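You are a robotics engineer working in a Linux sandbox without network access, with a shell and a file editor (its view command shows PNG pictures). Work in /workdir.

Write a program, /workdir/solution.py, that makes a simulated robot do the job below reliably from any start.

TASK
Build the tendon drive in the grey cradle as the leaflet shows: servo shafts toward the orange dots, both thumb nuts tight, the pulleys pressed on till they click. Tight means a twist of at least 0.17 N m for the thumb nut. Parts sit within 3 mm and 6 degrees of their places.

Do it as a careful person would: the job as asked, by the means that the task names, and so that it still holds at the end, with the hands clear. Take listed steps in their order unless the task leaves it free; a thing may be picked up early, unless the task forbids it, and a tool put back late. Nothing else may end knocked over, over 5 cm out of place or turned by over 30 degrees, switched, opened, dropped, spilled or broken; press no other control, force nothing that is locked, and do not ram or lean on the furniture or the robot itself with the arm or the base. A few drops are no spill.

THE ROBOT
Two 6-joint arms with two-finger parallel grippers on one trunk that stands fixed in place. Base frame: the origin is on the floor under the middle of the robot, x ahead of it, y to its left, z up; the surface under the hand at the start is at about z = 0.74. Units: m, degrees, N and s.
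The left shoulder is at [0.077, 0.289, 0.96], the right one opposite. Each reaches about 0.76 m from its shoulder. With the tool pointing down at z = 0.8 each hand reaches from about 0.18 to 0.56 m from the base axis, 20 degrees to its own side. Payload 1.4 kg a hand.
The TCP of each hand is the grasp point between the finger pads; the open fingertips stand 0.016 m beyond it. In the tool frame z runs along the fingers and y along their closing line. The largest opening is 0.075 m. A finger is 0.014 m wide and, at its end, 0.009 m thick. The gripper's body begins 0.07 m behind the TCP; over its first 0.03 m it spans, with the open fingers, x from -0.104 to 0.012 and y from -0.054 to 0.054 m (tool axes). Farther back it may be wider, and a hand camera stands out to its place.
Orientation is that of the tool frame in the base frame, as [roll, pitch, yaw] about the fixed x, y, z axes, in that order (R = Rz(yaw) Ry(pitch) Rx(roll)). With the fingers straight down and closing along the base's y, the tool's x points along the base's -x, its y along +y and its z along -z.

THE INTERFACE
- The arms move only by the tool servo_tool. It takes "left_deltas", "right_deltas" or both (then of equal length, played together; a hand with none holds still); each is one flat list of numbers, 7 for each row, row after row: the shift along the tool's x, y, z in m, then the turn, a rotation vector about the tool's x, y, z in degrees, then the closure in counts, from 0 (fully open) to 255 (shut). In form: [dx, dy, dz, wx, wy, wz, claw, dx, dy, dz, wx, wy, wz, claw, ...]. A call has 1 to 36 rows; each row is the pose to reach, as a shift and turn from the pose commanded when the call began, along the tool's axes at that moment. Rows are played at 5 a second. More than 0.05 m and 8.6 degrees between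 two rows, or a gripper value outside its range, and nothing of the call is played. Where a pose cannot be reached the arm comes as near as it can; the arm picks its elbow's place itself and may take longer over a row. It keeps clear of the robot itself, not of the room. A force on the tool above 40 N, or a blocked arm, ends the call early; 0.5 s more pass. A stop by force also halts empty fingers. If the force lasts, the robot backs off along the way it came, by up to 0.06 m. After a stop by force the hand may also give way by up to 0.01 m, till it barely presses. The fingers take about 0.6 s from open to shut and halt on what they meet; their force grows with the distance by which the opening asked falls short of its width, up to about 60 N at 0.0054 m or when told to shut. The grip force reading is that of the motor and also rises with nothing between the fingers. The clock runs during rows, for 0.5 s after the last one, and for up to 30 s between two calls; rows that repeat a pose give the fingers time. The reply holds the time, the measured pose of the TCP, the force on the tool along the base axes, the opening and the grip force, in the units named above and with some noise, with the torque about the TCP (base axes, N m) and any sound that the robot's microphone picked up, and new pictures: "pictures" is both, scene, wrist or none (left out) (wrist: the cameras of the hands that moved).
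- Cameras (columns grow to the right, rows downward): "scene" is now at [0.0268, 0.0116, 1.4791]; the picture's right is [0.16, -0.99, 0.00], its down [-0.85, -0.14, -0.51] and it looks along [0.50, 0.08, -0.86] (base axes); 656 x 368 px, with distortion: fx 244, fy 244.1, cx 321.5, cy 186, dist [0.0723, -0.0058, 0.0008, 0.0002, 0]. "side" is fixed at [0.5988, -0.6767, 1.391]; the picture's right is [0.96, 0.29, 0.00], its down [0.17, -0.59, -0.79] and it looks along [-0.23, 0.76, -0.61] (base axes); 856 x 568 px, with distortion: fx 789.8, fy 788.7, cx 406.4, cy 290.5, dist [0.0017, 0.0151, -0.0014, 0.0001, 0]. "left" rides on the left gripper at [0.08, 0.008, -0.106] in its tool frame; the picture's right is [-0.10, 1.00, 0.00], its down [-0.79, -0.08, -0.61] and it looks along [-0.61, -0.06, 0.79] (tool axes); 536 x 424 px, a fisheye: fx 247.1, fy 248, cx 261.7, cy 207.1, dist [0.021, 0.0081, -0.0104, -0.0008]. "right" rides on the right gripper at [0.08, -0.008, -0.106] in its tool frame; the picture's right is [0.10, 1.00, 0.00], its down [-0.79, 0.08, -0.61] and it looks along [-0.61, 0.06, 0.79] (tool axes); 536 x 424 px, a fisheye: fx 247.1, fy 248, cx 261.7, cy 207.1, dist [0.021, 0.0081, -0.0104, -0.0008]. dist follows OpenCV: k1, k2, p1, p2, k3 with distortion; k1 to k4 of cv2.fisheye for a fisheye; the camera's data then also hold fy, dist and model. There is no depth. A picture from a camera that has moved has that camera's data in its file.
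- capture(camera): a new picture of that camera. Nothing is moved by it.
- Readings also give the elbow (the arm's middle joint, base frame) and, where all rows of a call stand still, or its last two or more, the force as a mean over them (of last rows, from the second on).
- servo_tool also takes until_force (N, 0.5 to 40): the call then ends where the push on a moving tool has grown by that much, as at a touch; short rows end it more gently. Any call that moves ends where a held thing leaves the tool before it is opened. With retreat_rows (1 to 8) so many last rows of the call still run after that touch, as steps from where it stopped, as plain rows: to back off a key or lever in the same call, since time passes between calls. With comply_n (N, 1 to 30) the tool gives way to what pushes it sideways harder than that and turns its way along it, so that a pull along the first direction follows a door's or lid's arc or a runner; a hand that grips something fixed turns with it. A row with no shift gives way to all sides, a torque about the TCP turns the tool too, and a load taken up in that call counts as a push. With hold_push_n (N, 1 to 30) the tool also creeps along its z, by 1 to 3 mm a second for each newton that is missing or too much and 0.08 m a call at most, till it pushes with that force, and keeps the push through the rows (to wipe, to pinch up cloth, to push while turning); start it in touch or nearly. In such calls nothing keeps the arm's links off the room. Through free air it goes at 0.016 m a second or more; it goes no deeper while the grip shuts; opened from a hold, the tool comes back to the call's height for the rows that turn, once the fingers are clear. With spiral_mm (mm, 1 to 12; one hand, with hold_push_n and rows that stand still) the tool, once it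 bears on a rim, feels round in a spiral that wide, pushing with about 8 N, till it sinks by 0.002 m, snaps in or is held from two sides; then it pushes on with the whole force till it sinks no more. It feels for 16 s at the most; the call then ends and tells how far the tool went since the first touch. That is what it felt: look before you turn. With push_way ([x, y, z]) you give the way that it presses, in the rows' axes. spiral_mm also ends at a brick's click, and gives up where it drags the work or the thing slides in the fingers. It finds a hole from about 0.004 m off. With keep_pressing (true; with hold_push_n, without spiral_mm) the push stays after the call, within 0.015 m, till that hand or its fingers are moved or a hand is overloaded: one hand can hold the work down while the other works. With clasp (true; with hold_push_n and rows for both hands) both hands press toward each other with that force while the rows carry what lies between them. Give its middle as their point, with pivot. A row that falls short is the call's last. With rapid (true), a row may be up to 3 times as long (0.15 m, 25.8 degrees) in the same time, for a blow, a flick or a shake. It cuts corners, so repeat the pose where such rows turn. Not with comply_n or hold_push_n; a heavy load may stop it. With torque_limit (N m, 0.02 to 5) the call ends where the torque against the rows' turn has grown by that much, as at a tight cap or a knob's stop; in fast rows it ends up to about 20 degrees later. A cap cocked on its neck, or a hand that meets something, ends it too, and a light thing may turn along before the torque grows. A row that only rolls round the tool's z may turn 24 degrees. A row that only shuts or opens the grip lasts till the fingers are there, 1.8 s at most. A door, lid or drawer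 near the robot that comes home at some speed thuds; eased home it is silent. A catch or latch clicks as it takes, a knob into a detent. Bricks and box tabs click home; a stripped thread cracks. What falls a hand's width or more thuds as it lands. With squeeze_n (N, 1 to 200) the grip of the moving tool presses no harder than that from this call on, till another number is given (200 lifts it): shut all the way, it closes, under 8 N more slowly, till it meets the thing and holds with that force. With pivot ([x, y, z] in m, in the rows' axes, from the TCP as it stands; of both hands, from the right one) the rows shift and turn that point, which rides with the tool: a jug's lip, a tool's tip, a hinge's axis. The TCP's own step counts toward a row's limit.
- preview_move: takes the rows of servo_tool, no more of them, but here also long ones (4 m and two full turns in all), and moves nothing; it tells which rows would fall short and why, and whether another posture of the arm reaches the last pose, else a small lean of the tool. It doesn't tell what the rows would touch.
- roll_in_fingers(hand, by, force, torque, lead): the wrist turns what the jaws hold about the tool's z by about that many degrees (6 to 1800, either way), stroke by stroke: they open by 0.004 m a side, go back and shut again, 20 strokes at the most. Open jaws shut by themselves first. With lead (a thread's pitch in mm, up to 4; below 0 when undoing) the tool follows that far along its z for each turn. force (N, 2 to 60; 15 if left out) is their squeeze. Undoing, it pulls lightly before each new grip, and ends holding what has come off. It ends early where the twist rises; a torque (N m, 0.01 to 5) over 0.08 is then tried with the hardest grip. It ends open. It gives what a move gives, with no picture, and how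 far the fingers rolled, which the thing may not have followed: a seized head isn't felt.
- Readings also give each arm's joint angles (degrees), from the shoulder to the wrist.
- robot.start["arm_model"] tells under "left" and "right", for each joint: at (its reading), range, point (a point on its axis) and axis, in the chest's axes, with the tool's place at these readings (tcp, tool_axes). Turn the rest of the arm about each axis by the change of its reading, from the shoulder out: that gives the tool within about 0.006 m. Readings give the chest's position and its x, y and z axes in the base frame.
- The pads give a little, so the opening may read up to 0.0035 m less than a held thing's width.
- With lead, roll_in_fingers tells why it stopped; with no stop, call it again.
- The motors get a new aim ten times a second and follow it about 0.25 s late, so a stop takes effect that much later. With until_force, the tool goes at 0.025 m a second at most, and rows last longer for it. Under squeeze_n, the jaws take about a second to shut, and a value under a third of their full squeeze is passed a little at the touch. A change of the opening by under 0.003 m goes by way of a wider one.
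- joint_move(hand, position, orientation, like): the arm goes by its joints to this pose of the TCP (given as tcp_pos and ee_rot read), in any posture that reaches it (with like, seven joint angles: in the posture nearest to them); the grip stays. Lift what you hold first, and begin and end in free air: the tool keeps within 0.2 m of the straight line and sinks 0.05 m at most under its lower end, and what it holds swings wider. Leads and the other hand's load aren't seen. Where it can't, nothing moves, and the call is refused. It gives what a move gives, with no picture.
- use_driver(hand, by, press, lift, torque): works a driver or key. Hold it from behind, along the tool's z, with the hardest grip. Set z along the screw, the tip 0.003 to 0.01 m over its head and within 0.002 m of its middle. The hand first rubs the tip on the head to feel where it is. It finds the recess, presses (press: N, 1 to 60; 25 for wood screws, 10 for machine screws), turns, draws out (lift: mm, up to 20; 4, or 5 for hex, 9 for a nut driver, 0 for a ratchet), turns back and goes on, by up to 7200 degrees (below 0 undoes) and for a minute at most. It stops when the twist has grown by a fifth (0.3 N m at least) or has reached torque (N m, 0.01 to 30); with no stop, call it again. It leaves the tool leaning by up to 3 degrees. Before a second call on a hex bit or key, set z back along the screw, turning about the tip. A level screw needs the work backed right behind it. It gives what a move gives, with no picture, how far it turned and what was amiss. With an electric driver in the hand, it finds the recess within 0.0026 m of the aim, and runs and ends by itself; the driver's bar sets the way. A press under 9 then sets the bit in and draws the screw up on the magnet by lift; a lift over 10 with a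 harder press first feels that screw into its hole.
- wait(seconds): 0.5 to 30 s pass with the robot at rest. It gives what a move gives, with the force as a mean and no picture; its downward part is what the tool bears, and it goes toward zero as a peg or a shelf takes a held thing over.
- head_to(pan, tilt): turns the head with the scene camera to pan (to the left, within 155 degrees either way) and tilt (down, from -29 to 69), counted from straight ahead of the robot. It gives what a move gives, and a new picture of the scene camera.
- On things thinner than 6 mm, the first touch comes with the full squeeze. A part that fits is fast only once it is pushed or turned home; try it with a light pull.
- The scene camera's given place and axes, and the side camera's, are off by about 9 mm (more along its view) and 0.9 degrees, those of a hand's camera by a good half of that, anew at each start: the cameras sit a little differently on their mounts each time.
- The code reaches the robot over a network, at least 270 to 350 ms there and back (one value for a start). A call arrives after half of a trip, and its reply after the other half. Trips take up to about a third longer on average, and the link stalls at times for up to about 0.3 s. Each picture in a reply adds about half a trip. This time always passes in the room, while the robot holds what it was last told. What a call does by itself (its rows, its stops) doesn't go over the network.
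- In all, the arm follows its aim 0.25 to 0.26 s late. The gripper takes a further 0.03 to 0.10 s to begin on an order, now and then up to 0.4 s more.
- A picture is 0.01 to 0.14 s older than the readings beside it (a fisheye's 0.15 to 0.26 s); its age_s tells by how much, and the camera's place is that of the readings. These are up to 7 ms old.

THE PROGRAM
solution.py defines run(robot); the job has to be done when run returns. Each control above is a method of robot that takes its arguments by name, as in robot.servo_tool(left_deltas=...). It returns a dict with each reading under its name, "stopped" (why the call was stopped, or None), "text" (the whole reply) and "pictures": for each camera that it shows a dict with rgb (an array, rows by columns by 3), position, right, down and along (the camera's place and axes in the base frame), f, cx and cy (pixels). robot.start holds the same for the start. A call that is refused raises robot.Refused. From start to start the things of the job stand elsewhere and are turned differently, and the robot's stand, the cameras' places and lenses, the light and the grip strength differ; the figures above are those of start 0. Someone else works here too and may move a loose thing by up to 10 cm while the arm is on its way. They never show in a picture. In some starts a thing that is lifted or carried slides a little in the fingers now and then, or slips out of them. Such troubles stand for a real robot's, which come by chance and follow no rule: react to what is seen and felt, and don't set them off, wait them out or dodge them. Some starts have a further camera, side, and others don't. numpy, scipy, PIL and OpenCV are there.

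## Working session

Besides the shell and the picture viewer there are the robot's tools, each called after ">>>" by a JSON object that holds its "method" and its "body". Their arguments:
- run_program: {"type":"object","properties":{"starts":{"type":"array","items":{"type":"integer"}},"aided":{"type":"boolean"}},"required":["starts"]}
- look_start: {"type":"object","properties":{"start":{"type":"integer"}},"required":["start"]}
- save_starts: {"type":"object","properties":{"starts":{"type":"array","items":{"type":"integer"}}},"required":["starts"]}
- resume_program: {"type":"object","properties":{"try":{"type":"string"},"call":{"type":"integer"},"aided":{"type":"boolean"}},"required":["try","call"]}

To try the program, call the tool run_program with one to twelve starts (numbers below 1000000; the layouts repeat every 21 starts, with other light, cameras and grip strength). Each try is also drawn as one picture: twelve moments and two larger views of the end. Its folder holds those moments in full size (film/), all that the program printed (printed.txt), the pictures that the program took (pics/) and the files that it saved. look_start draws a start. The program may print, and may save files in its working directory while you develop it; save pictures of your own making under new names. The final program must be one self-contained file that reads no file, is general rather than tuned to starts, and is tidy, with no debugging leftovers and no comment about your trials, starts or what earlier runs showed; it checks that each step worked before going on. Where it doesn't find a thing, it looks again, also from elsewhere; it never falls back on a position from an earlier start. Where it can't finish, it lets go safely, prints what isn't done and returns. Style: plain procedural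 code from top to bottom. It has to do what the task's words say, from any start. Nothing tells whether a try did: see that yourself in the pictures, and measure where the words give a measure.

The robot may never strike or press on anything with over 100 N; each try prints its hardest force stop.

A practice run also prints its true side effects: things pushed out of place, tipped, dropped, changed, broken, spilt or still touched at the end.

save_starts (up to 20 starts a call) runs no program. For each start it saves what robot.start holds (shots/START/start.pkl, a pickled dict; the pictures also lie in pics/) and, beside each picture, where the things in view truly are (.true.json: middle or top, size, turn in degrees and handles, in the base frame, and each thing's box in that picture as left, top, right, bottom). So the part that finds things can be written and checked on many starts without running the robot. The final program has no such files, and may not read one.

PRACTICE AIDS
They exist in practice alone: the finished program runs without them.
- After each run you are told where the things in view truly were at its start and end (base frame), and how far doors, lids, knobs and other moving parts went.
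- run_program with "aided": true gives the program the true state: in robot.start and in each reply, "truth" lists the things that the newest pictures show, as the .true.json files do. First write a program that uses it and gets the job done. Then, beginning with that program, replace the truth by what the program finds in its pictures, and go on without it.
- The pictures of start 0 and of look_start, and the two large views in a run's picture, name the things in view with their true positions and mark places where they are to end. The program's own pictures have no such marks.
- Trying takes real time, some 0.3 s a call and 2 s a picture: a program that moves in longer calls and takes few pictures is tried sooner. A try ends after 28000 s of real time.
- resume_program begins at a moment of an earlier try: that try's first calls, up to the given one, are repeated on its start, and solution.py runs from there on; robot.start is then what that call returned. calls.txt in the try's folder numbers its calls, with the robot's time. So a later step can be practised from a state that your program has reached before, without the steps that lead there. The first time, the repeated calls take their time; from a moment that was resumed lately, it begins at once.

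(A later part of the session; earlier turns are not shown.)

```bash
cd /workdir && cat dev/src/1_geometry.py dev/src/2_shapes.py dev/src/3_vision.py
```

```text
"""Builds the tendon drive in its cradle: three servos, the clamp plate, two thumb nuts, three pulleys.

The head camera finds the parts. The hand cameras measure them by fitting their shapes to the edges in the
picture, and the same fits of the cradle tell how far the arms' joints lie from their readings.
Lengths are in m and angles in degrees; shapes are given in mm.
"""
import functools
import itertools

import cv2
import numpy as np
from scipy.optimize import least_squares
from scipy.spatial.transform import Rotation

TABLE = 0.74
UP = np.array([0.0, 0.0, 1.0])
SIDE = {"left": 1.0, "right": -1.0}


# ---------------------------------------------------------------- poses and the arms' geometry

def rot(vector):
    return cv2.Rodrigues(np.asarray(vector, float))[0]


def rotvec(pose):
    return Rotation.from_matrix(pose[..., :3, :3]).as_rotvec()


def frame(position=(0, 0, 0), turn=np.eye(3)):
    pose = np.eye(4)
    pose[:3, :3] = turn
    pose[:3, 3] = position
    return pose


def inv(pose):
    return np.linalg.inv(pose)


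def carry(pose, points):
    return np.asarray(points) @ pose[:3, :3].T + pose[:3, 3]


def yawed(degrees):
    return rot(UP * np.radians(degrees))


def yaw_of(pose):
    return np.degrees(np.arctan2(pose[1, 0], pose[0, 0]))


def raised(pose, height):
    return frame(UP * height) @ pose


def spun(pose, point, degrees):
    """The pose turned about the upright line through a point."""
    return frame(point, yawed(degrees)) @ frame(-np.asarray(point)) @ pose


def apart(one, other):
    """The distance and the angle between two poses."""
    return np.linalg.norm(one[:3, 3] - other[:3, 3]), np.degrees(np.linalg.norm(rotvec(inv(one) @ other)))


def between(one, other, share):
    return frame(one[:3, 3] + share * (other - one)[:3, 3], one[:3, :3] @ rot(share * rotvec(inv(one) @ other)))


def tool_turn(heading, tilt, roll=0.0):
    """Fingers down, the camera behind them as seen along heading, the tips leaning ahead by tilt."""
    return yawed(heading) @ rot([np.radians(roll), 0, 0]) @ rot([0, -np.radians(tilt), 0]) @ np.diag([-1.0, 1.0, -1.0])


def shoulder_of(hand):
    return np.array([0.06, 0.3 * SIDE[hand], 0.96])


UPPER_ARM, FOREARM, ELBOW_STRAIGHT = 0.264, 0.25224, 13.76
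LOW = np.array([-100.0, -85.0, ELBOW_STRAIGHT + 7, -85.0, 12.0, -115.0])
HIGH = np.array([100.0, 115.0, 165.0, 85.5, 168.0, 115.0])


def joints_for(hand, pose):
    """The six joint angles for a tool pose, or for a stack of them; out of reach, the elbow comes out straight."""
    side, x, z = SIDE[hand], pose[..., :3, 0], pose[..., :3, 2]
    wrist = pose[..., :3, 3] - 0.044 * x - 0.1663 * z - shoulder_of(hand)
    swing = np.arctan2(wrist[..., 1], wrist[..., 0])
    out = np.stack([np.cos(swing), np.sin(swing), 0 * swing], -1)
    across = np.cross(UP, out)
    ahead = np.cross(z, across)
    ahead /= np.linalg.norm(ahead, axis=-1, keepdims=True) + 1e-12
    bend = wrist - 0.074 * np.cross(across, ahead)
    far, high = (bend * out).sum(-1) - 0.02, bend[..., 2]
    elbow = np.arccos(np.clip((far ** 2 + high ** 2 - UPPER_ARM ** 2 - FOREARM ** 2) / (2 * UPPER_ARM * FOREARM), -1, 1))
    shoulder = np.arctan2(far, high) - np.arctan2(FOREARM * np.sin(elbow), UPPER_ARM + FOREARM * np.cos(elbow))
    elbow = elbow + np.radians(ELBOW_STRAIGHT)
    pitch = np.arctan2(-ahead[..., 2], (ahead * out).sum(-1)) - shoulder - elbow + np.pi
    lean = np.pi / 2 + side * np.arcsin(np.clip((z * across).sum(-1), -1, 1))
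    roll = side * np.arctan2((np.cross(ahead, x) * z).sum(-1), -(ahead * x).sum(-1))
    return np.degrees(np.stack([-side * swing, shoulder, elbow, pitch, lean, roll], -1))


def pose_at(hand, joints):
    side = SIDE[hand]
    swing, shoulder, elbow, pitch, lean, roll = np.radians(joints)
    out = np.array([np.cos(swing), -side * np.sin(swing), 0.0])
    across = np.array([-out[1], out[0], 0.0])
    fore, level = shoulder + elbow - np.radians(ELBOW_STRAIGHT), shoulder + elbow + pitch - np.pi
    bend = 0.02 * out + UPPER_ARM * (np.sin(shoulder) * out + np.cos(shoulder) * UP) + FOREARM * (np.sin(fore) * out + np.cos(fore) * UP)
    ahead, down = np.cos(level) * out - np.sin(level) * UP, -np.sin(level) * out - np.cos(level) * UP
    z = np.sin(lean) * down - side * np.cos(lean) * across
    x = side * np.sin(roll) * np.cross(z, ahead) - np.cos(roll) * ahead
    return frame(shoulder_of(hand) + bend + 0.074 * down + 0.044 * x + 0.1663 * z, np.column_stack([x, np.cross(z, x), z]))


# ---------------------------------------------------------------- the things' shapes

WOOD, GREY, ORANGE, WHITE, BLACK, BRASS, STEEL = range(7)
TINTS = np.array([[[165, 120, 70], [165, 120, 70]], [[50, 53, 53], [113, 118, 116]], [[95, 35, 8], [205, 105, 42]],
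                  [[120, 115, 100], [220, 220, 212]], [[28, 26, 23], [42, 42, 41]], [[110, 65, 12], [200, 175, 75]],
                  [[130, 130, 128], [190, 190, 188]]], float)  # for each paint: upright faces, level faces


def box(x, y, z, paint=BLACK, holes=(), corner=0.0):
    """A box between the given bounds; edges are left out within `corner` of its upright edges."""
    return {"lo": np.array([min(x), min(y), z[0]]) / 1e3, "hi": np.array([max(x), max(y), z[1]]) / 1e3,
            "round": False, "paint": paint, "holes": holes, "corner": corner / 1e3}


def rod(x, y, radius, z, paint=BLACK, holes=()):
    return dict(box((x - radius, x + radius), (y - radius, y + radius), z, paint, holes), round=True)


POCKETS = ((1, -38), (-1, 0), (1, 38))  # for each pocket: the end that has the dots, and its place along the cradle
STUDS = (-85, 85)
SHAPES = {
    "cradle": [box((-45.7, 45.7), (-99.6, 99.6), (1.1, 6.1), GREY),
               box((-30.9, 30.9), (-59.7, 59.7), (6.1, 23.8), GREY, [box((-20.8, 20.8), (y - 10.7, y + 10.7), (6, 40)) for _, y in POCKETS], 3),
               *[box((-20.8, 20.8), (y - 10.7, y + 10.7), (6, 6.5)) for _, y in POCKETS],
               *[box((-11.7, 11.7), (99.6 * end, 121.8 * end), (0.8, 4.2), GREY) for end in (-1, 1)],
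               *[rod(0, y, 7.7, (6.1, 42), GREY) for y in STUDS], *[rod(0, y, 2.2, (42, 59.3), STEEL) for y in STUDS],
               *[rod(38.4 * end, y, 5.6, (6.1, 6.4), ORANGE) for end, y in POCKETS],
               *[rod(26.3 * end, y, 3.05, (23.8, 24.1), ORANGE) for end, y in POCKETS]],
    "servo": [box((-19.5, 19.5), (-9.7, 9.7), (1.2, 37.2)), box((-27, 27), (-9.1, 9.1), (27.8, 29.7)),
              rod(10, 0, 5.8, (37.2, 43)), rod(10, 0, 2.4, (43, 49.4), BRASS)],
    "plate": [box((-23.4, 23.4), (-98.3, 98.3), (0.5, 5), WHITE,
                  [rod(10 * end, y, 7, (-1, 9)) for end, y in POCKETS] + [rod(0, y, 2.95, (-1, 9)) for y in STUDS], 7)],
    "rest": [box((-29.7, 29.7), (57.6 * end, 66.5 * end), (1.1, 14.2)) for end in (-1, 1)],
    "nut": [rod(0, 0, radius, z, BRASS, [rod(0, 0, 3, (-1, 20))]) for radius, z in ((12.2, (3.3, 13.3)), (7, (0, 3.3)))],
    "pulley": [rod(0, 0, 14.05, (1.4, 14.05), ORANGE), rod(0, 0, 2.9, (13.9, 14.1), STEEL)],
}
ROUND, SMALL = ("nut", "pulley"), ("nut", "pulley", "servo")
REST_HEIGHT = 0.0145
PLACES = {  # where the parts belong, in the cradle's frame and in the leaflet's order
    "servo": [frame([0, y / 1e3, 0.006], yawed(90 - 90 * end)) for end, y in POCKETS],
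    "plate": [frame([0, 0, 0.0428])],
    "nut": [frame([0, y / 1e3, 0.0475]) for y in STUDS],
    "pulley": [frame([0.01 * end, y / 1e3, 0.049]) for end, y in POCKETS]}


UPRIGHT = (0, 0, 0)
FALLS = {"servo": [(0, 75, 0), (0, -75, 0), (90, 0, 0), (-90, 0, 0), (0, -156, 0)],  # how a fallen part can lie, as rotation vectors
         "nut": [(0, 90, 0), (0, 180, 0)], "pulley": [(0, 90, 0), (0, 180, 0)]}


def thing_at(kind, pose, fall=UPRIGHT):
    return {"kind": kind, "pose": pose, "fall": fall}


def without(things, thing):
    return [other for other in things if other is not thing]


def span(shape, eye, rays):
    """Where the rays enter and leave a shape, and the axes of the faces that they cross there."""
    a, b = (shape["lo"] - eye) / rays, (shape["hi"] - eye) / rays
    near, far = np.minimum(a, b), np.maximum(a, b)
    if shape["round"]:
        off = eye[:2] - (shape["lo"][:2] + shape["hi"][:2]) / 2
        flat, toward = (rays[:, :2] ** 2).sum(1), rays[:, :2] @ off
        square = toward ** 2 - flat * (off @ off - (shape["hi"][0] - shape["lo"][0]) ** 2 / 4)
        root = np.sqrt(np.maximum(square, 0))
        near[:, :2] = ((-toward - root) / flat)[:, None]
        far[:, :2] = np.where(square > 0, (root - toward) / flat, -1.0)[:, None]
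    return near.max(1), far.min(1), near.argmax(1), far.argmin(1)


BOUNDS = {kind: {"lo": np.min([shape["lo"] for shape in shapes], 0), "hi": np.max([shape["hi"] for shape in shapes], 0), "round": False}
          for kind, shapes in SHAPES.items()}


def middle_of(thing):
    bounds = BOUNDS[thing["kind"]]
    return carry(thing["pose"], (bounds["lo"] + bounds["hi"]) / 2)


def points_of(thing):
    return carry(thing["pose"], outline(SHAPES[thing["kind"]], np.ones(3), 0.004)[0])


def lying(kind, fall):
    """The pose of a part that has fallen over and rests at the origin."""
    thing = thing_at(kind, frame(turn=rot(np.radians(fall))))
    return frame(-np.array([*middle_of(thing)[:2], points_of(thing)[:, 2].min()]) * any(fall)) @ thing["pose"]


def cast(things, eye, rays):
    """The depth and the tint's number of what each ray meets first; the table lies behind all."""
    depth, tint = np.full(len(rays), 9.0), np.full(len(rays), 2 * WOOD)
    for thing in things:
        pose = thing["pose"]
        origin, ways = (eye - pose[:3, 3]) @ pose[:3, :3], rays @ pose[:3, :3] + 1e-12
        enter, leave, _, _ = span(BOUNDS[thing["kind"]], origin, ways)
        some = np.flatnonzero((enter < leave) & (leave > 0))
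        for shape in SHAPES[thing["kind"]] if len(some) else ():
            enter, leave, axis, _ = span(shape, origin, ways[some])
            for hole in shape["holes"]:
                begin, end, _, wall = span(hole, origin, ways[some])
                through = (begin <= enter) & (enter < end)
                enter, axis = np.where(through, end, enter), np.where(through, wall, axis)
            hit = (enter < leave) & (enter > 0) & (enter < depth[some])
            depth[some[hit]], tint[some[hit]] = enter[hit], 2 * shape["paint"] + (axis[hit] == np.abs(pose[2, :3]).argmax())
    return depth, tint


def outline(shapes, eye, step):
    """Points on the shapes' edges and on their outlines as seen from eye, with the edges' directions."""
    points, ways, lines = [], [], []
    for solid in shapes:
        for shape in (solid, *solid["holes"]):
            lo, hi = shape["lo"], shape["hi"]
            levels = max(lo[2], solid["lo"][2]), min(hi[2], solid["hi"][2])
            if shape["round"]:
                middle, radius = (lo + hi) / 2, (hi[0] - lo[0]) / 2
                angles = np.linspace(0, 2 * np.pi, max(10, int(2 * np.pi * radius / step)), endpoint=False)
                for z in levels if levels[1] - levels[0] > 0.0006 else levels[1:]:
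                    points.append(np.column_stack([middle[0] + radius * np.cos(angles), middle[1] + radius * np.sin(angles), 0 * angles + z]))
                    ways.append(np.column_stack([-np.sin(angles), np.cos(angles), 0 * angles]))
                off = eye[:2] - middle[:2]
                spread = np.arccos(min(1.0, radius / (np.linalg.norm(off) + 1e-9)))
                posts = [middle[:2] + radius * np.array([np.cos(a), np.sin(a)]) for a in np.arctan2(off[1], off[0]) + np.array([-spread, spread])]
            else:
                posts = [(lo[0], lo[1]), (hi[0], lo[1]), (hi[0], hi[1]), (lo[0], hi[1])]
                lines += [((*posts[k - 1], z), (*posts[k], z), shape["corner"] + 0.0005) for z in levels for k in range(4)]
            if shape is solid and shape["corner"] < 0.001:
                lines += [((*post, levels[0]), (*post, levels[1]), 0.0003) for post in posts]
    for begin, end, margin in lines:
        way = np.subtract(end, begin)
        length = np.linalg.norm(way)
        count = int((length - 2 * margin) / step)
        if count > 0:
            points.append(begin + (margin + (np.arange(count)[:, None] + 0.5) / count * (length - 2 * margin)) * way / length)
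            ways.append(np.tile(way / length, (count, 1)))
    return np.vstack(points), np.vstack(ways)


# ---------------------------------------------------------------- pictures

FINGER_OUTLINE = np.array([[8.7, 20.8, -49.8], [8.2, 15.2, -35], [8.2, 9, -20.1], [7.5, 6.6, -12.2], [7.8, 4, 1.7], [7.6, 2, 13.7], [6, 1, 16],
                           [5.2, -0.1, 15.4], [-3.7, -0.2, 14.9], [-15.3, -0.5, 0.7], [-31.6, 0.4, -18.7], [-48.4, 1.6, -36.5]]) / 1e3


def contrast_table():
    """For each pair of tints, the mix of red, green and blue that rises by one from the first to the second and heeds shade
    little. A fourth number lets any change of colour count at the top of brass, which mirrors what is over it."""
    tints = TINTS.reshape(-1, 3)
    table = np.zeros((len(tints), len(tints), 4))
    for (a, one), (b, other) in itertools.product(enumerate(tints), repeat=2):
        if np.linalg.norm(other - one) > 50:
            mix = np.linalg.solve(300 * np.eye(3) + 0.06 * (np.outer(one, one) + np.outer(other, other)), other - one)
            table[a, b] = *mix / (mix @ (other - one)), 0.007 * (2 * BRASS + 1 in (a, b))
    return table


CONTRAST = contrast_table()


def view_of(picture):
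    """A picture with its colours balanced on the wood of the table, each pixel's paint, the lens and the camera's pose."""
    rgb = picture["rgb"].astype(np.float32)
    red, green, blue = rgb.transpose(2, 0, 1)
    wood = (red > 1.15 * green) & (red < 1.75 * green) & (green > 1.2 * blue) & (red > 70)
    if wood.sum() > 500:
        rgb *= TINTS[WOOD, 1] / np.median(rgb[wood], 0)
    red, green, blue = cv2.GaussianBlur(rgb, (0, 0), 0.7).transpose(2, 0, 1)
    total = red + green + blue + 15
    warm, ruddy = (red - blue) / total, (red + blue - 2 * green) / total
    paint = np.select([(warm > 0.3) & (ruddy > np.interp(total, (230, 370), (0.09, 0.0))),
                       (warm > 0.07) & (ruddy < -0.08) | (warm > 0.34) & (total > 100) & (total < 300),
                       total < 190, (warm < 0.13) & (total > 500), warm < 0.13], [ORANGE, BRASS, BLACK, WHITE, GREY], WOOD)
    clear = np.zeros(paint.shape, np.uint8)
    clear[4:-4, 4:-4] = 1
    if picture["model"] == "fisheye":
        rows, columns = np.indices(paint.shape)
        clear[np.hypot(columns - picture["cx"], rows - picture["cy"]) > 1.04 * picture["f"]] = 0
    axes = Rotation.from_matrix(np.column_stack([picture["right"], picture["down"], picture["along"]])).as_matrix()
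    return {"rgb": rgb, "paint": paint.astype(np.uint8), "clear": clear, "pose": frame(picture["position"], axes),
            "lens": {key: picture[key] for key in ("f", "fy", "cx", "cy", "dist", "model")}}


def project(view, points):
    """The pixels of points."""
    lens, k = view["lens"], view["lens"]["dist"]
< truncated lines 306-324 >
...olumn, row = np.moveaxis(np.rint(spots).astype(int), -1, 0)
    inside = (row >= 0) & (row < image.shape[0]) & (column >= 0) & (column < image.shape[1])
    return image[row * inside, column * inside] * inside


def hide_fingers(view, mount, gap):
    """Marks the pixels that the camera's own gripper covers."""
    one = np.vstack([[[9, 28, -62], [9, 27, -52]], FINGER_OUTLINE * 1e3]) / 1e3 + [0, gap / 2, 0]
    rim = project(dict(view, pose=mount), np.vstack([one, one[::-1] * [1, -1, 1]]))
    rows = view["clear"].shape[0]
    cover = cv2.fillPoly(np.zeros_like(view["clear"]), [np.rint(np.vstack([rim, [rim[-1, 0], rows], [rim[0, 0], rows]])).astype(np.int32)], 1)
    view["clear"] = view["clear"] * (1 - cv2.dilate(cover, np.ones((7, 7), np.uint8)))


# ---------------------------------------------------------------- fitting shapes to a picture

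def edges_of(view, thing, others, pixels=3.0):
    """The edges of a thing that the camera should see: their points on the thing, normals in the picture, colour mixes and weights."""
    eye, pose, f = view["pose"][:3, 3], thing["pose"], view["lens"]["f"]
    own_eye = carry(inv(pose), eye)
    own, ways = outline(SHAPES[thing["kind"]], own_eye, pixels * np.linalg.norm(own_eye) / f)
    keep = pixels_at(view["clear"], project(view, carry(pose, own))) > 0
    own, points, ways = own[keep], carry(pose, own[keep]), ways[keep] @ pose[:3, :3].T
    spot, reach = project(view, points), np.linalg.norm(points - eye, axis=1)
    rays = (points - eye) / reach[:, None]
    aside = np.cross(rays, ways)
    slant = np.linalg.norm(aside, axis=1)
    aside /= slant[:, None] + 1e-9
    along = project(view, points + 1e-4 * ways) - spot
    normal = along[:, ::-1] * [1, -1] / (np.linalg.norm(along, axis=1)[:, None] + 1e-12)
    normal *= np.sign(((project(view, points + 1e-4 * aside) - spot) * normal).sum(1))[:, None]
    fan = np.concatenate([rays + aside * k / f for k in (0, -0.4, 0.4, -2.5, 2.5)])
    depth, tint = (found.reshape(5, -1) for found in cast([thing] + without(others, thing), eye, fan))
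    mix = CONTRAST[tint[1], tint[2]]
    weight = np.where((tint[1] == tint[3]) & (tint[2] == tint[4]), 1.0, 0.3) * np.where(tint[1] // 2 == tint[2] // 2, 0.6, 1.0)
    keep = (depth[0] > reach - 0.0006) & (slant > 0.25) & (depth[1:3].min(0) < reach + 0.004) & mix.any(1)
    return own[keep], normal[keep], mix[keep], weight[keep]


def find_edges(view, spot, normal, mix, radius):
    """How far along its normal each edge really lies, in pixels, and how clear it is there, from 0 to 1."""
    steps = np.arange(-radius - 1.5, radius + 1.6, 0.5)
    profile = 0
    for slide in (-1.0, 0.0, 1.0):
        at = (spot + slide * normal[:, ::-1] * [1, -1])[:, None] + steps[:, None] * normal[:, None]
        profile = profile + cv2.remap(view["rgb"], at.astype(np.float32), None, cv2.INTER_LINEAR, borderMode=cv2.BORDER_REPLICATE) / 3
    change = (profile[:, 4:] + profile[:, 3:-1] - profile[:, 1:-3] - profile[:, :-4]) / 2
    rise = np.maximum(np.einsum("nkc,nc->nk", change, mix[:, :3]), np.linalg.norm(change, axis=2) * mix[:, 3:])
    left, middle, right, steps = rise[:, :-2], rise[:, 1:-1], rise[:, 2:], steps[3:-3]
    peaks = np.where((middle >= left) & (middle > right) & (middle > 0), middle, 0)
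    best = np.arange(len(spot)), (np.minimum(peaks, 0.5) * np.exp(-0.8 * (steps / radius) ** 2)).argmax(1)
    between_steps = np.clip((right[best] - left[best]) / (2 * middle[best] - left[best] - right[best] + 1e-9), -1, 1)
    return steps[best[1]] + 0.25 * between_steps, np.clip(peaks[best] / 0.22, 0, 1) ** 2


def slopes(view, points, normal, about):
    """How each edge moves along its normal in the picture as its point is shifted along and turned round the axes of a frame."""
    spot = project(view, points)
    pull = np.column_stack([((project(view, points + 1e-5 * axis) - spot) * normal).sum(1) / 1e-5 for axis in about[:3, :3].T])
    return np.hstack([pull, np.cross(carry(inv(about), points), pull)])


def fit(views, thing, others, about, spread, radii=(5, 3, 2, 2)):
    """Moves a thing till its edges lie on those in the pictures. It is expected to stay within `spread` (three shifts
    in mm, three turns) along the axes of the frame `about`. Gives the thing as found, with the share of edges met."""
    stiffness = np.diag(1 / np.concatenate([np.array(spread[:3]) / 1e3, np.radians(spread[3:])]) ** 2)
    step, found, others = np.zeros(6), dict(thing, share=0.0), without(others, thing)
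    for radius in radii:
        rows = []
        for view in views:
            own, normal, mix, weight = edges_of(view, found, others)
            points = carry(found["pose"], own)
            if len(points) >= 6:
                slope, sight = slopes(view, points, normal, about), (points.mean(0) - view["pose"][:3, 3]) @ about[:3, :3]
                if thing["kind"] in SMALL:  # its size in the picture doesn't tell how far off it is
                    slope[:, :3] -= np.outer(slope[:, :3] @ sight, sight) / (sight @ sight)
                rows.append((*find_edges(view, project(view, points), normal, mix, radius), weight, slope))
        if not rows:
            return dict(thing, share=0.0)
        (off, clarity, weight, slope), change = map(np.concatenate, zip(*rows)), np.zeros(6)
        for _ in range(5):
            trust = min(2, 50 * len(rows) / weight.sum()) * weight * clarity / (1 + (3 * (off - slope @ change) / radius) ** 2)
            change = np.linalg.solve(slope.T @ (slope * trust[:, None]) + stiffness, slope.T @ (trust * off) - stiffness @ step)
        step = step + change
        found = dict(thing, pose=about @ frame(step[:3], rot(step[3:])) @ inv(about) @ thing["pose"],
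                     share=(weight * clarity * (np.abs(off - slope @ change) < 1.0)).sum() / weight.sum())
    return found


def search(view, thing, others, reach, yaws, blur):
    """Slides and turns a thing about the table; gives the pose where its edges answer the picture best."""
    if blur not in view:
        view[blur] = np.gradient(cv2.GaussianBlur(view["rgb"], (0, 0), blur), axis=(1, 0))
    step = blur * np.linalg.norm(thing["pose"][:3, 3] - view["pose"][:3, 3]) / view["lens"]["f"]
    steps = np.arange(-int(reach / step), int(reach / step) + 1) * step
    shifts = np.array([(x, y, 0) for x in steps for y in steps if np.hypot(x, y) <= reach])
    others, best = without(others, thing), (-9.0, thing["pose"])
    for yaw in yaws:
        pose = spun(thing["pose"], middle_of(thing), yaw)
        own, normal, mix, weight = edges_of(view, dict(thing, pose=pose), others, 2 * blur)
        if len(own) > 3:
            at = project(view, carry(pose, own)[:, None] + shifts).astype(np.float32)
            rise = sum(np.einsum("nkc,nc->nk", cv2.remap(slope, at, None, cv2.INTER_LINEAR), mix[:, :3] * normal[:, [k]]) for k, slope in enumerate(view[blur]))
            score = weight @ np.clip(2.5 * blur * rise, -0.1, 0.6) / weight.sum()
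            if score.max() > best[0]:
                best = score.max(), frame(shifts[score.argmax()]) @ pose
    return best[1]


def find_mount(mount, views):
    """Where a hand's camera sits on its tool, from the outline of the fingers in its pictures."""
    counts = np.maximum(2, np.linalg.norm(np.diff(FINGER_OUTLINE, axis=0), axis=1) // 0.0015).astype(int)
    ways = np.repeat(np.diff(FINGER_OUTLINE, axis=0), counts, 0)
    outer = np.repeat(FINGER_OUTLINE[:-1], counts, 0) + ways * np.concatenate([(np.arange(n) + 0.5) / n for n in counts])[:, None]
    stiffness, step = np.diag(1 / np.array([0.003, 0.003, 0.005, 0.005, 0.005, 0.005]) ** 2), np.zeros(6)
    for radius in (25, 20, 12, 8, 5, 4, 3, 2, 2):
        matrix, pull = stiffness.copy(), -stiffness @ step
        for view, side in itertools.product(views, (-1, 1)):
            view = dict(view, pose=mount @ frame(step[:3], rot(step[3:])))
            points = (outer + [0, view["gap"] / 2, 0]) * [1, side, 1]
            spot = project(view, points)
            along = project(view, points + 1e-3 * ways * [1, side, 1]) - spot
            normal = along[:, ::-1] * [-side, side] / np.linalg.norm(along, axis=1)[:, None]
            off, clarity = find_edges(view, spot, normal, np.tile(CONTRAST[2 * BLACK, 2 * WOOD], (len(spot), 1)), radius)
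            slope, trust = -slopes(view, points, normal, view["pose"]), 0.3 * clarity / (1 + (3 * off / radius) ** 2)
            matrix += slope.T @ (slope * trust[:, None])
            pull += slope.T @ (trust * off)
        step = step + np.linalg.solve(matrix, pull)
    return mount @ frame(step[:3], rot(step[3:]))


# ---------------------------------------------------------------- finding things

STEP = 0.004
GRID = np.stack(np.meshgrid(np.arange(0.16, 0.92, STEP), np.arange(-0.6, 0.64, STEP), [TABLE], indexing="ij"), -1)[:, :, 0]
LOOKS = {  # paints, half the footprint along x and y, the height at which it is taken, the height of the foot, headings to try
    "cradle": ((GREY, BLACK), (0.045, 0.1), 0.012, 0.0, 12), "plate": ((WHITE,), (0.023, 0.098), 0.019, REST_HEIGHT, 18),
    "servo": ((BLACK, GREY), (0.022, 0.014), 0.022, 0.0, 6), "nut": ((BRASS, WHITE), (0.012, 0.012), 0.009, 0.0, 1),
    "pulley": ((ORANGE,), (0.013, 0.013), 0.009, 0.0, 1)}
ON_TABLE = (25, 25, 0.05, 0.01, 0.01, 15)
ON_TABLE_NEARBY = (15, 15, 1.2, 0.01, 0.01, 10)


def covered(view, things, points):
    """Whether one of the things lies in the line of sight to each point."""
    rays = points.reshape(-1, 3) - view["pose"][:3, 3]
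    return (cast(things, view["pose"][:3, 3], rays)[0] < 9).reshape(points.shape[:-1])


def likely_places(view, kind, known, count, bare):
    """Poses on the table where a patch of the kind's paint and size lies on bare wood."""
    paints, half, height, foot, headings = LOOKS[kind]
    points = GRID + UP * height
    spots = project(view, points)
    clear = (pixels_at(view["clear"], spots) > 0) & ~covered(view, known, points)
    paint = pixels_at(view["paint"], spots)
    own, foreign = (np.isin(paint, paints) & clear).astype(np.float32), ((paint != WOOD) & clear).astype(np.float32)
    radius = int((np.hypot(*half) + 0.04) / STEP)
    window = np.moveaxis(np.mgrid[-radius:radius + 1, -radius:radius + 1], 0, -1) * STEP
    yaws, answers = np.arange(headings) * 180 / headings, []
    for yaw in yaws:
        beyond = (np.abs(window @ yawed(yaw)[:2, :2]) - half).max(-1)
        inside, around = (beyond < 0).astype(np.float32), ((beyond > 0.01) & (beyond < 0.03)).astype(np.float32)
        seen = cv2.filter2D(clear.astype(np.float32), -1, around) + 0.1 * around.sum()
        answers.append(cv2.filter2D(own, -1, inside / inside.sum()) - 1.2 * cv2.filter2D(foreign, -1, around) / seen)
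    answer, poses = np.max(answers, 0) * bare, []
    while len(poses) < count and answer.max() > 0.15:
        cell = np.unravel_index(answer.argmax(), answer.shape)
        poses.append(frame(GRID[cell] + UP * foot, yawed(yaws[np.argmax([each[cell] for each in answers])])))
        answer[np.linalg.norm(GRID - GRID[cell], axis=-1) < 1.3 * max(half)] = 0
    return poses


def faces_forward(view, thing):
    """Tells a thing from its half turn by the shaft, the holes or the dots; above zero if it lies as given."""
    marks, mix = {"servo": ([[10, 0, z] for z in (46, 48, 49.4)], (0.5, 0.5, -1)),
                  "plate": ([[10 * end, y, 4.5] for end, y in POCKETS], (0, 0, -1)),
                  "cradle": ([[38.4 * end, y, 6] for end, y in POCKETS] + [[26.3 * end, y, 24] for end, y in POCKETS], (1, 0, -1))}[thing["kind"]]
    spots = project(view, carry(thing["pose"], np.array([marks, np.multiply(marks, [-1, -1, 1])]) / 1e3))
    level = cv2.remap(view["rgb"], spots.astype(np.float32), None, cv2.INTER_LINEAR) @ mix
    return ((level[0] - level[1]) * pixels_at(view["clear"], spots).min(0)).mean()


def locate(view, thing, others, reach, turn, spread=ON_TABLE):
    """Looks for a thing within reach and turn of its pose. Gives it as found, with the share of its edges that were met."""
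    size = np.linalg.norm(BOUNDS[thing["kind"]]["hi"][:2])
    pixel = np.linalg.norm(thing["pose"][:3, 3] - view["pose"][:3, 3]) / view["lens"]["f"]
    blur = 1.0 if pixel > 0.002 else 2.0 if size < 0.05 else 3.0
    steps = 0 if thing["kind"] in ROUND and abs(thing["pose"][2, 2]) > 0.9 else int(np.ceil(turn / min(12, np.degrees(3 * blur * pixel / size))))
    others = without(others, thing)
    found = dict(thing, pose=search(view, thing, others, reach, np.linspace(-turn, turn, 2 * steps + 1) * (steps > 0), blur))
    return fit([view], found, others, frame(middle_of(found)), spread, (4 * blur, 3 * blur, 2 * blur, 3, 2, 2))


def recognize(view, thing, others, reach, spread):
    """Like locate, for a thing of which it isn't known which end is which."""
    found = locate(view, thing, others, reach, 90 if thing["kind"] == "servo" else 10, spread)
    if thing["kind"] not in ROUND and faces_forward(view, found) < 0:
        found["pose"] = found["pose"] @ frame(turn=yawed(180))
    return locate(view, found, without(others, thing), 0.0, 0, spread)


def identify(view, thing, others, dropped):
    """Recognizes a loose part from nearby. If it doesn't look upright, or may have been dropped, all ways to lie are tried."""
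    kind, others = thing["kind"], without(others, thing)
    spot = frame([*middle_of(thing)[:2], TABLE], yawed(yaw_of(thing["pose"])))
    tries = [recognize(view, thing_at(kind, spot) if any(thing["fall"]) else thing, others, 0.02, ON_TABLE_NEARBY)]
    if dropped or tries[0]["share"] < 0.7:
        tries += [locate(view, thing_at(kind, spot @ lying(kind, fall), fall), others, 0.035, 180) for fall in FALLS.get(kind, ())]
        tries += [recognize(view, thing_at(kind, raised(spot, height)), others, 0.025, (15, 15, 8, 5, 5, 10))
                  for height in (0, REST_HEIGHT) if kind == "plate"]
    note("    lies", [round(each["share"], 2) for each in tries])  # dev
    found = max(tries, key=lambda each: each["share"] + 0.05 * (each is tries[0]))
    if kind == "nut" and recognize(view, thing_at("pulley", spot), others, 0.02, ON_TABLE_NEARBY)["share"] > found["share"] + 0.1:
        found["share"] = 0.0
    if not any(found["fall"]) and found["pose"][2, 2] > np.cos(np.radians(2)):
        foot = TABLE + REST_HEIGHT * (kind == "plate" and found["pose"][2, 3] > TABLE + REST_HEIGHT / 2)
        found["pose"] = frame([*found["pose"][:2, 3], foot], yawed(yaw_of(found["pose"])))
    return found


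def find(view, kind, known, count, bare=1.0):
    """The things of a kind that the head's picture shows on the bare table besides the known ones, the clearest first."""
    found = [recognize(view, thing_at(kind, pose), known, 0.016, ON_TABLE) for pose in likely_places(view, kind, known, count + 2, bare)]
    kept = []
    for thing in sorted(found, key=lambda thing: -thing["share"]):
        if all(apart(thing["pose"], other["pose"])[0] > 0.018 for other in kept):
            kept.append(thing)
    return kept[:count]
```

```bash
cd /workdir && cat dev/src/4_planning.py dev/src/5_arms.py
```

```text
# ---------------------------------------------------------------- choosing grasps

def gripper_points():
    """Points on the gripper, its camera and the wrist in mm: x, y, z, and how far each moves with the opening."""
    points = []
    for z in range(16, -45, -4):
        front, thick = np.interp(-z, (-16, -1, 19, 36, 45), (-6, -16, -32, -49, -62)), np.interp(-z, (-16, 12, 35, 50), (8, 9, 16, 22))
        points += itertools.product(np.linspace(front, 7.5, int(-front / 7) + 3), (0, thick), [z])
    points += itertools.product(np.linspace(-100, 8, 8), (0, 12, 25), [-45])
    fingers = [(x, y * side, z, side / 2) for x, y, z in points for side in (-1, 1)]
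    body = itertools.product(np.linspace(-104, 12, 6), np.linspace(-54, 54, 6), [-70], [0])
    camera = [(x, y, z, 0) for x, z in ((70, -113), (80, -106), (86, -101), (97, -116), (107.5, -131.5)) for y in range(-21, 22, 7)]
    wrist = itertools.product((-80, -8), (-36, 36), [-195], [0])
    return np.array([*fingers, *body, *camera, *wrist], float)


GRIPPER = gripper_points()
HEADROOM = 0.006 * (GRIPPER[:, 2] < -44)  # kept over things by the points that are far from the fingertips
PADS = np.array([0, 0, 0.008])
MARGINS, CRAMPED = (2, 4, 7, 12, 20), (np.inf, 9, 5, 2.5, 1, 0)  # room beside the gripper in mm; the cost by how many of these it has
HOVER, LOOSE = 0.055, 0.007
STAND_FRONT, STAND_TOP = 0.185, 0.885  # the robot's own stand
STROKE_COST = 600  # for a nut, this over the length of its strokes
TIPPING = 80  # by how much a fallen part is turned toward upright in one move
FAR_GRASPS = (  # for round parts at the end of the reach: tilt, the fingertips' height and how short of the middle the pads are in mm, cost
    (53, 2, 2, 7), (55, 2, 2, 8), (56, 3, 4, 10), (53, 6, 3, 11), (57, 5, 4, 13), (50, 8, 4, 14), (54, 8.5, 4, 16), (58, 8, 4, 17))
SPINS = np.array([frame(turn=yawed(angle)) for angle in range(0, 360, 10)])


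def gripper_at(poses, gap):
    """The gripper's points for a tool pose, or for a stack of them."""
    points = GRIPPER[:, :3] / 1e3 + np.outer(GRIPPER[:, 3], [0, gap, 0])
    return points @ np.swapaxes(poses[..., :3, :3], -1, -2) + poses[..., None, :3, 3]


def grasp_at(heading, tilt, place, lowest, roll=0.0):
    """The tool's pose on a thing, with the pads at a place and their lowest corner at a height."""
    turn = tool_turn(heading, tilt, roll)
    return frame([*(place - (turn @ PADS)[:2]), lowest - 0.016 * turn[2, 2] + 0.007 * abs(turn[2, 0])], turn)


@functools.cache
def grasps_for(kind, fall):
    """For each way to hold a part: the tool's pose on it, the skew with which the tool comes to it, the width there,
    the opening to come with, the cost, and whether the part can be fitted so or only be put somewhere better."""
    if any(fall):
        lie, size = lying(kind, fall), BOUNDS[kind]["hi"] * [2, 2, 1]
        *place, height = carry(lie, [0, 0, 0.0287 if kind == "servo" else 0.007])
        ways = [(fall[0], size[0 if fall[0] else 1])] + [(90, size[2])] * (kind in ROUND and fall[1] == 90)
        rows = [(inv(lie) @ grasp_at(heading + turn, tilt, place, max(0.002, height - 0.011, tilt / 1e3 - 0.051)), 0, width, width + 0.014,
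                 abs(tilt - 10) / 20, False) for turn, width in ways for heading in (0, 180) for tilt in np.arange(-32, 59, 3)]
    elif kind == "servo":
        rows = [(grasp_at(heading, tilt, (0, 0), 0.0215), 0, 0.0196, 0.034, tilt / 12, tilt <= 35) for heading in (0, 180) for tilt in range(0, 56, 5)]
        rows += [(grasp_at(heading, tilt, (0, 0), 0.0215), 0, 0.054, 0.068, 3 + tilt / 12, False) for heading in (90, 270) for tilt in range(0, 56, 5)]
        rows += [(grasp_at(90 - 90 * end, 55, (-0.012 * end, 0), 0.0215), skew, 0.0196, 0.04, 9 + abs(skew) / 3, False)
                 for end in (-1, 1) for skew in (-14, 0, 14)]
    elif kind == "plate":
        levels = [(-0.004, 0), (0.0001, 0)] + [(-0.005 - abs(roll) / 12e3, roll) for roll in (-12, -8, -4, 4, 8, 12)]
        rows = [(grasp_at(90 * end, tilt, (0, along / 1e3), lowest, roll), 0, 0.0468, 0.06,
                 tilt ** 2 / 500 + abs(along) / 10 + abs(roll) / 2 + (lowest > 0), tilt <= 40 and abs(along) <= 40)
                for end in (-1, 1) for tilt in range(-20, 51, 10) for along in (*range(-40, 41, 10), -84 * end) for lowest, roll in levels]
    else:
        width, lowest = 2 * BOUNDS[kind]["hi"][0], 0.003 if kind == "nut" else 0.002
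        rows = [(grasp_at(0, tilt, (0, 0), lowest), 0, width, width + 0.014, tilt / 8, tilt <= 30) for tilt in range(0, 51, 5)]
        rows += [(frame(turn=yawed(heading)) @ grasp_at(0, tilt, (-short / 1e3, 0), low / 1e3), 0, width, width + 0.014, cost, False)
                 for tilt, low, short, cost in FAR_GRASPS for heading in (0, 5)]
    grasps = dict(zip(("pose", "skew", "width", "gap", "cost", "fits"), map(np.array, zip(*rows))))
    return dict(grasps, approach=np.array([spun(pose, carry(pose, PADS), skew) for pose, skew in zip(grasps["pose"], grasps["skew"])]))


def cells_of(points):
    return ((points[..., :2] - GRID[0, 0, :2] + STEP / 2) * 1e3)[..., ::-1]


def reliefs_of(ground, things):
    """Maps of the height of all that stands on the table, a pixel to a mm, each widened by one of the margins."""
    heights = cv2.resize(ground, None, fx=STEP * 1e3, fy=STEP * 1e3, interpolation=cv2.INTER_NEAREST)
    solids = [carry(thing["pose"], outline([shape], np.ones(3), 0.002)[0]) for thing in things for shape in SHAPES[thing["kind"]]]
    for points in sorted(solids, key=lambda points: points[:, 2].max()):
        cv2.fillConvexPoly(heights, cv2.convexHull(np.rint(cells_of(points)).astype(np.int32)), points[:, 2].max() - TABLE + 0.002)
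    reliefs = []
    for growth in np.diff((0, *MARGINS)):
        heights = cv2.dilate(heights, cv2.getStructuringElement(cv2.MORPH_ELLIPSE, (2 * growth + 1, 2 * growth + 1)))
        reliefs.append(heights)
    return reliefs


def strain_at(arm, poses):
    """The cost of poses to the joints: infinite beyond a limit, and high where the elbow is so straight that the arm wobbles."""
    joints = joints_for(arm["hand"], poses)
    room = np.minimum(joints - np.maximum(LOW, LOW + arm["offsets"]), HIGH + arm["offsets"] - joints).min(-1)
    return np.where(room > 0, 3 / (1 + np.abs(room) / 4) + np.interp(joints[..., 2], (24, 32, 38, 46), (13, 6, 2.5, 0)), np.inf)


def costs_at(arm, poses, gaps, reliefs, hover=HOVER):
    """How ill the tool comes down to each of a stack of poses; infinite where it can't."""
    costs = (strain_at(arm, poses) + strain_at(arm, raised(poses, hover))) / 2
    for failed in arm["failed"]:
        costs += 4 * (np.abs((poses - failed) * [1, 1, 1, 15]).max((-1, -2)) < 0.3)
    gaps = np.broadcast_to(gaps, costs.shape)
    for gap in np.unique(gaps):
        some = np.isfinite(costs) & (gaps == gap)
        points = gripper_at(poses[some], gap)
        cells = cells_of(points)
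        heights = np.where((points[..., 0] < STAND_FRONT) & (points[..., 2] < STAND_TOP), 0, points[..., 2] - TABLE)
        heights = np.maximum(heights - HEADROOM, np.minimum(heights, 0.001))
        costs[some] += np.take(CRAMPED, sum((heights > pixels_at(relief, cells)).all(-1) for relief in reliefs))
    return costs


def grasp_costs(arm, kind, pose, tools, gaps, reliefs, hover=HOVER):
    """The costs of the tool's poses on a part, by grasp and by spin; only round parts have more than one spin."""
    spins = SPINS if kind in ROUND else SPINS[:1]
    return costs_at(arm, pose @ spins @ tools[:, None], gaps[:, None], reliefs, hover)


def longest_stroke(costs):
    """The spin at which the longest clockwise run of possible spins begins, and its length in degrees."""
    runs = [np.argmax(np.isinf(np.roll(costs[::-1], first + 1))) for first in range(len(costs))]
    return int(np.argmax(runs)), 10 * (max(runs) - 1)


def fitting_costs(arm, kind, pose, reliefs):
    """Like grasp_costs, for putting a part in its place in the cradle; a nut needs room for long strokes."""
    grasps = grasps_for(kind, UPRIGHT)
    costs = grasp_costs(arm, kind, pose, grasps["pose"], grasps["width"] + LOOSE, reliefs, 0.04) + np.where(grasps["fits"], 0, np.inf)[:, None]
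    for row in costs if kind == "nut" else ():
        first, length = longest_stroke(np.where(row < 8, row, np.inf))
        row[:] = np.inf
        row[first] = STROKE_COST / length if length >= 40 else np.inf
    return costs


def best_move(arm, thing, picking, goal, placing):
    """The cheapest grasp to take a thing to a goal with, given the costs at both ends."""
    grasps = grasps_for(thing["kind"], thing["fall"])
    totals = picking.min(1) + placing.min(1) + grasps["cost"]
    best = totals.argmin()
    return {"arm": arm, "thing": thing, "cost": totals[best], "width": grasps["width"][best], "gap": grasps["gap"][best],
            "grasp": grasps["pose"][best], "approach": SPINS[picking[best].argmin()] @ grasps["approach"][best],
            "goal": goal @ SPINS[placing[best].argmin()], "place": None, "ease": placing[best].min()}


def free_spots(job, kind, fall, reliefs):
    """Some poses for a part on the bare table, clear of all else, from those nearest to the cradle and the robot."""
    spots = GRID[::8, ::8].reshape(-1, 3)
    spots = spots[np.argsort(np.linalg.norm(spots - job["built"][0]["pose"][:3, 3] + [0.1, 0, 0], axis=1))][:400]
    poses = np.array([frame(spot) for spot in spots])[:, None] @ SPINS[::3] @ lying(kind, fall)
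    points = points_of(thing_at(kind, np.eye(4)))[::3] @ np.swapaxes(poses[..., :3, :3], -1, -2) + poses[..., None, :3, 3]
    poses = poses[~pixels_at(reliefs[-1], cells_of(points)).any(-1)][:900]
    return poses[::11 if len(poses) > 500 else 5 if len(poses) > 200 else 1]


def plan_move(job, things):
    """The best next move for one of some like things: to its place, or toward upright if it has fallen over,
    or else to a spot from which that can be done."""
    arms, kind, fall = job["arms"], things[0]["kind"], things[0]["fall"]
    grasps, reliefs = grasps_for(kind, fall), reliefs_of(job["ground"], job["built"] + job["loose"])

    def picking_at(pose, reliefs):
        return {arm["hand"]: grasp_costs(arm, kind, pose, grasps["approach"], grasps["gap"], reliefs) for arm in arms}

    def placing_at(arm, pose):
        play_room = REST_HEIGHT if kind == "plate" else 0.004 * any(fall)
        return grasp_costs(arm, kind, raised(pose, play_room), grasps["pose"], grasps["gap"], reliefs)

    def direct_move(thing, picking):
        return min((dict(best_move(arm, thing, picking[arm["hand"]], goal, placing), place=number)
                    for arm, number, goal, placing in ends), key=lambda move: move["cost"])

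    if any(fall):
        tipped = np.multiply(fall, max(0, 1 - TIPPING / np.linalg.norm(fall)))
        ends = [(arm, None, goal, placing_at(arm, goal)) for goal in free_spots(job, kind, tipped, reliefs) for arm in arms]
    else:
        goals = {number: job["built"][0]["pose"] @ place for number, place in missing(job, kind).items()}
        ends = [(arm, number, goal, fitting_costs(arm, kind, goal, reliefs)) for number, goal in goals.items() for arm in arms]
    starts = [(thing, picking_at(thing["pose"], reliefs_of(job["ground"], job["built"] + without(job["loose"], thing)))) for thing in things]
    best = min((direct_move(thing, picking) for thing, picking in starts), key=lambda move: move["cost"])
    for pose in free_spots(job, kind, fall, reliefs) if best["cost"] > 13 else ():
        onward = direct_move(thing_at(kind, pose, fall), picking_at(pose, reliefs))["cost"] + 6
        for arm in arms if onward < best["cost"] else ():
            placing = placing_at(arm, pose)
            for thing, picking in starts:
                move = best_move(arm, thing, picking[arm["hand"]], pose, placing)
                best = min(best, dict(move, cost=move["cost"] / 2 + onward), key=lambda move: move["cost"])
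    return best


# ---------------------------------------------------------------- moving an arm

FRICTION = np.array([0.12, 0.38, 0.25, 0.28, 0.13, 0.19])  # by how much each joint trails its command
STIFFNESS = np.radians([75, 75, 75, 11, 11, 11])  # N m for each degree
TRAVEL_HEIGHT = TABLE + 0.08


class Setback(Exception):
    """A step has not worked."""


def read_pose(reply, hand):
    return frame(reply[hand + "_tcp_pos"], Rotation.from_euler("xyz", reply[hand + "_ee_rot"], degrees=True).as_matrix())


def new_arm(robot, hand):
    read = read_pose(robot.start, hand)
    mount = inv(read) @ view_of(robot.start["pictures"][hand])["pose"]
    return {"robot": robot, "hand": hand, "reply": robot.start, "command": read, "opening": 0.075, "offsets": np.zeros(6),
            "trim": np.eye(4), "mount": mount, "load": None, "parked": False, "clicked": False, "failed": [], "free twist": 0.05}


def as_true(arm, read):
    return arm["trim"] @ pose_at(arm["hand"], joints_for(arm["hand"], read) + arm["offsets"])


def as_read(arm, true):
    return pose_at(arm["hand"], joints_for(arm["hand"], inv(arm["trim"]) @ true) - arm["offsets"])


def tool_of(arm):
    return as_true(arm, read_pose(arm["reply"], arm["hand"]))


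def aim_of(arm):
    return as_true(arm, arm["command"])


def gap_of(arm):
    return arm["reply"][arm["hand"] + "_finger_gap"]


def load_of(arm):
    """The held part where it is now."""
    return thing_at(arm["load"]["kind"], tool_of(arm) @ arm["load"]["pose"])


def play(arm, poses, **options):
    """Commands the true poses, one to a row. Tells whether a twist ended it; any other stop is a setback."""
    hand, arm["parked"], count = arm["hand"], False, 7 if options.get("rapid") else 20
    for first in range(0, len(poses), count):
        goals = [as_read(arm, pose) for pose in poses[first:first + count]]
        steps = [inv(arm["command"]) @ goal for goal in goals]
        rows = [float(value) for step in steps for value in (*step[:3, 3], *np.degrees(rotvec(step)), round(255 - 3400 * arm["opening"]))]
        reply = arm["robot"].servo_tool(**{hand + "_deltas": rows}, **options)
        arm.update(reply=reply, command=goals[-1], clicked=arm["clicked"] or "snap" in reply["text"])
        if reply["stopped"] or "out of reach" in reply["text"]:
            arm["command"] = read_pose(reply, hand)
            distance, angle = apart(arm["command"], goals[-1])
            note("    SHORT", mm(distance), round(angle, 1), sound(arm)[1:])  # dev
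            if "the torque grew" in reply["text"] or "left the tool" in reply["text"] and not arm["load"]:
                return True
            if reply["stopped"] and "blocked" not in reply["text"] or distance > 0.02 or angle > 5:
                raise Setback(f"the {hand} arm did not get there: {reply['stopped'] or 'out of reach'}")
        if arm["load"] and gap_of(arm) < 0.01:
            raise Setback(f"the {arm['load']['kind']} has slipped out of the fingers")
    return False


def path(poses, step=0.035):
    """Rows that lead through the poses from the first on, none longer than step."""
    rows = []
    for begin, end in zip(poses, poses[1:]):
        distance, angle = apart(begin, end)
        count = int(max(distance / step, angle / 7)) + 1
        rows += [between(begin, end, (k + 1) / count) for k in range(count)]
    return rows


def go(arm, goal, step=0.035):
    play(arm, path([aim_of(arm), goal], step) + [goal])


def rise(arm, height):
    """Lifts the tool straight up by a height, or as far as the joints allow."""
    poses = np.array([raised(tool_of(arm), step) for step in np.linspace(0, height, 9)])
    go(arm, poses[np.cumprod(np.isfinite(strain_at(arm, poses[1:]))).sum()], 0.015)


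def open_to(arm, opening):
    arm["opening"] = opening
    play(arm, [aim_of(arm)] * 2)


def grip(arm, force):
    arm["opening"] = 0.0
    play(arm, [tool_of(arm)] * 2, squeeze_n=force)


def steer(arm, goal, step=0.02):
    """Goes straight to a pose, commanding each joint as far beyond it as it will trail."""
    now, wanted, aim = (joints_for(arm["hand"], pose) for pose in (tool_of(arm), goal, aim_of(arm)))
    way = np.sign(wanted - now) * (np.abs(wanted - now) > 0.04)
    go(arm, pose_at(arm["hand"], wanted + np.where(way, way * np.clip(way * (aim - now), FRICTION, 5 * FRICTION), aim - now)), step)


def settle(arm, goal, tolerance=0.001):
    """Steers to a pose in free air till the readings agree with it."""
    for _ in range(4):
        steer(arm, goal)
        distance, angle = apart(tool_of(arm), goal)
        if distance < tolerance and angle < 0.6:
            break
    note("    settled", _ + 1, mm(tool_of(arm)[:3, 3] - goal[:3, 3]), round(angle, 2))  # dev


def bearing(arm, pose, force):
    """The command with which the soft arm, held up at a pose, presses straight down with a force."""
    joints = joints_for(arm["hand"], pose)
    levers = np.array([(pose_at(arm["hand"], joints + step) - pose)[2] @ [*PADS, 1] for step in 0.01 * np.eye(6)]) / np.radians(0.01)
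    return pose_at(arm["hand"], joints - force * levers / STIFFNESS)


def lowest_at(arm, pose):
    """The height of the lowest point of the gripper and of what it holds; over the robot's stand, points count as lower."""
    points = gripper_at(pose, 0.075)
    if arm["load"]:
        bounds = BOUNDS[arm["load"]["kind"]]
        points = np.vstack([points, carry(pose @ arm["load"]["pose"], list(itertools.product(*zip(bounds["lo"], bounds["hi"]))))])
    return (points[:, 2] - (points[:, 0] < STAND_FRONT) * (STAND_TOP - TRAVEL_HEIGHT)).min()


def travel(arm, goal):
    """Goes to a pose by the joints, with the shoulder raised as far as it takes to pass over all things."""
    begin, end = joints_for(arm["hand"], aim_of(arm)), joints_for(arm["hand"], goal)
    distance, angle = apart(aim_of(arm), goal)
    poses = []
    for joints in np.linspace(begin, end, int(max(distance / 0.03, np.abs(end - begin).max() / 6)) + 2) if distance > 0.02 or angle > 12 else ():
        while lowest_at(arm, pose_at(arm["hand"], joints)) < TRAVEL_HEIGHT:
            joints = joints - [0, 0.3, 0, 0, 0, 0]
        poses.append(pose_at(arm["hand"], joints))
    play(arm, path([aim_of(arm), *poses, goal], 0.045) + [goal])


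def park(arm):
    """Takes the arm out of the head camera's way."""
    if not arm["parked"]:
        pose = frame([0.27, 0.3 * SIDE[arm["hand"]], 1.14], tool_turn(0, 38))
        arm["trim"] = np.eye(4)
        travel(arm, as_true(arm, pose))
        turn = Rotation.from_matrix(pose[:3, :3]).as_euler("xyz", degrees=True)
        arm["reply"] = arm["robot"].joint_move(hand=arm["hand"], position=pose[:3, 3].tolist(), orientation=turn.tolist(),
                                               like=list(arm["reply"][arm["hand"] + "_joint angles"]))
        arm["command"], arm["parked"] = pose, True


def look(arm):
    """A picture from the hand's camera, placed where that truly is."""
    play(arm, [aim_of(arm)], pictures="wrist")
    view = dict(view_of(arm["reply"]["pictures"][arm["hand"]]), pose=tool_of(arm) @ arm["mount"], gap=gap_of(arm))
    hide_fingers(view, arm["mount"], view["gap"])
    return view


def make_way(job, arm=None):
    """Parks all arms but the given one."""
    for other in without(job["arms"], arm):
        park(other)


def viewpoints(job, arm, point, distance):
    """Tool poses from which the camera sees a point, from the rightmost heading to the leftmost, each as steep as can be."""
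    outward, poses = np.degrees(np.arctan2(*(point - shoulder_of(arm["hand"]))[1::-1])), []
    relief = reliefs_of(job["ground"], [])[-1]
    for heading in outward + np.arange(-60, 61, 10):
        choices = [frame(point - distance * turn[:, 2], turn) for turn in (tool_turn(heading, tilt) for tilt in range(5, 56, 5))]
        choices = np.array([raised(pose, max(0, TRAVEL_HEIGHT + 0.01 - lowest_at(arm, pose))) for pose in choices])
        points = gripper_at(choices, 0.075)
        free = (points[..., 2] - TABLE > pixels_at(relief, cells_of(points))).all(-1)
        poses += list(choices[free & (strain_at(arm, choices) < 2.5)][:1])
    return poses


def look_at(job, point, arm, like):
    """A picture of a point from nearby; if it can be, by the given arm and with the tool turned like a given pose."""
    for distance, arm in itertools.product((0.1, 0.17, 0.26), [arm] + without(job["arms"], arm)):
        poses = viewpoints(job, arm, point, distance)
        if poses:
            make_way(job, arm)
            arm["opening"] = 0.06
            travel(arm, min(poses, key=lambda pose: apart(pose, like)[1]))
            return look(arm)
    return None
```

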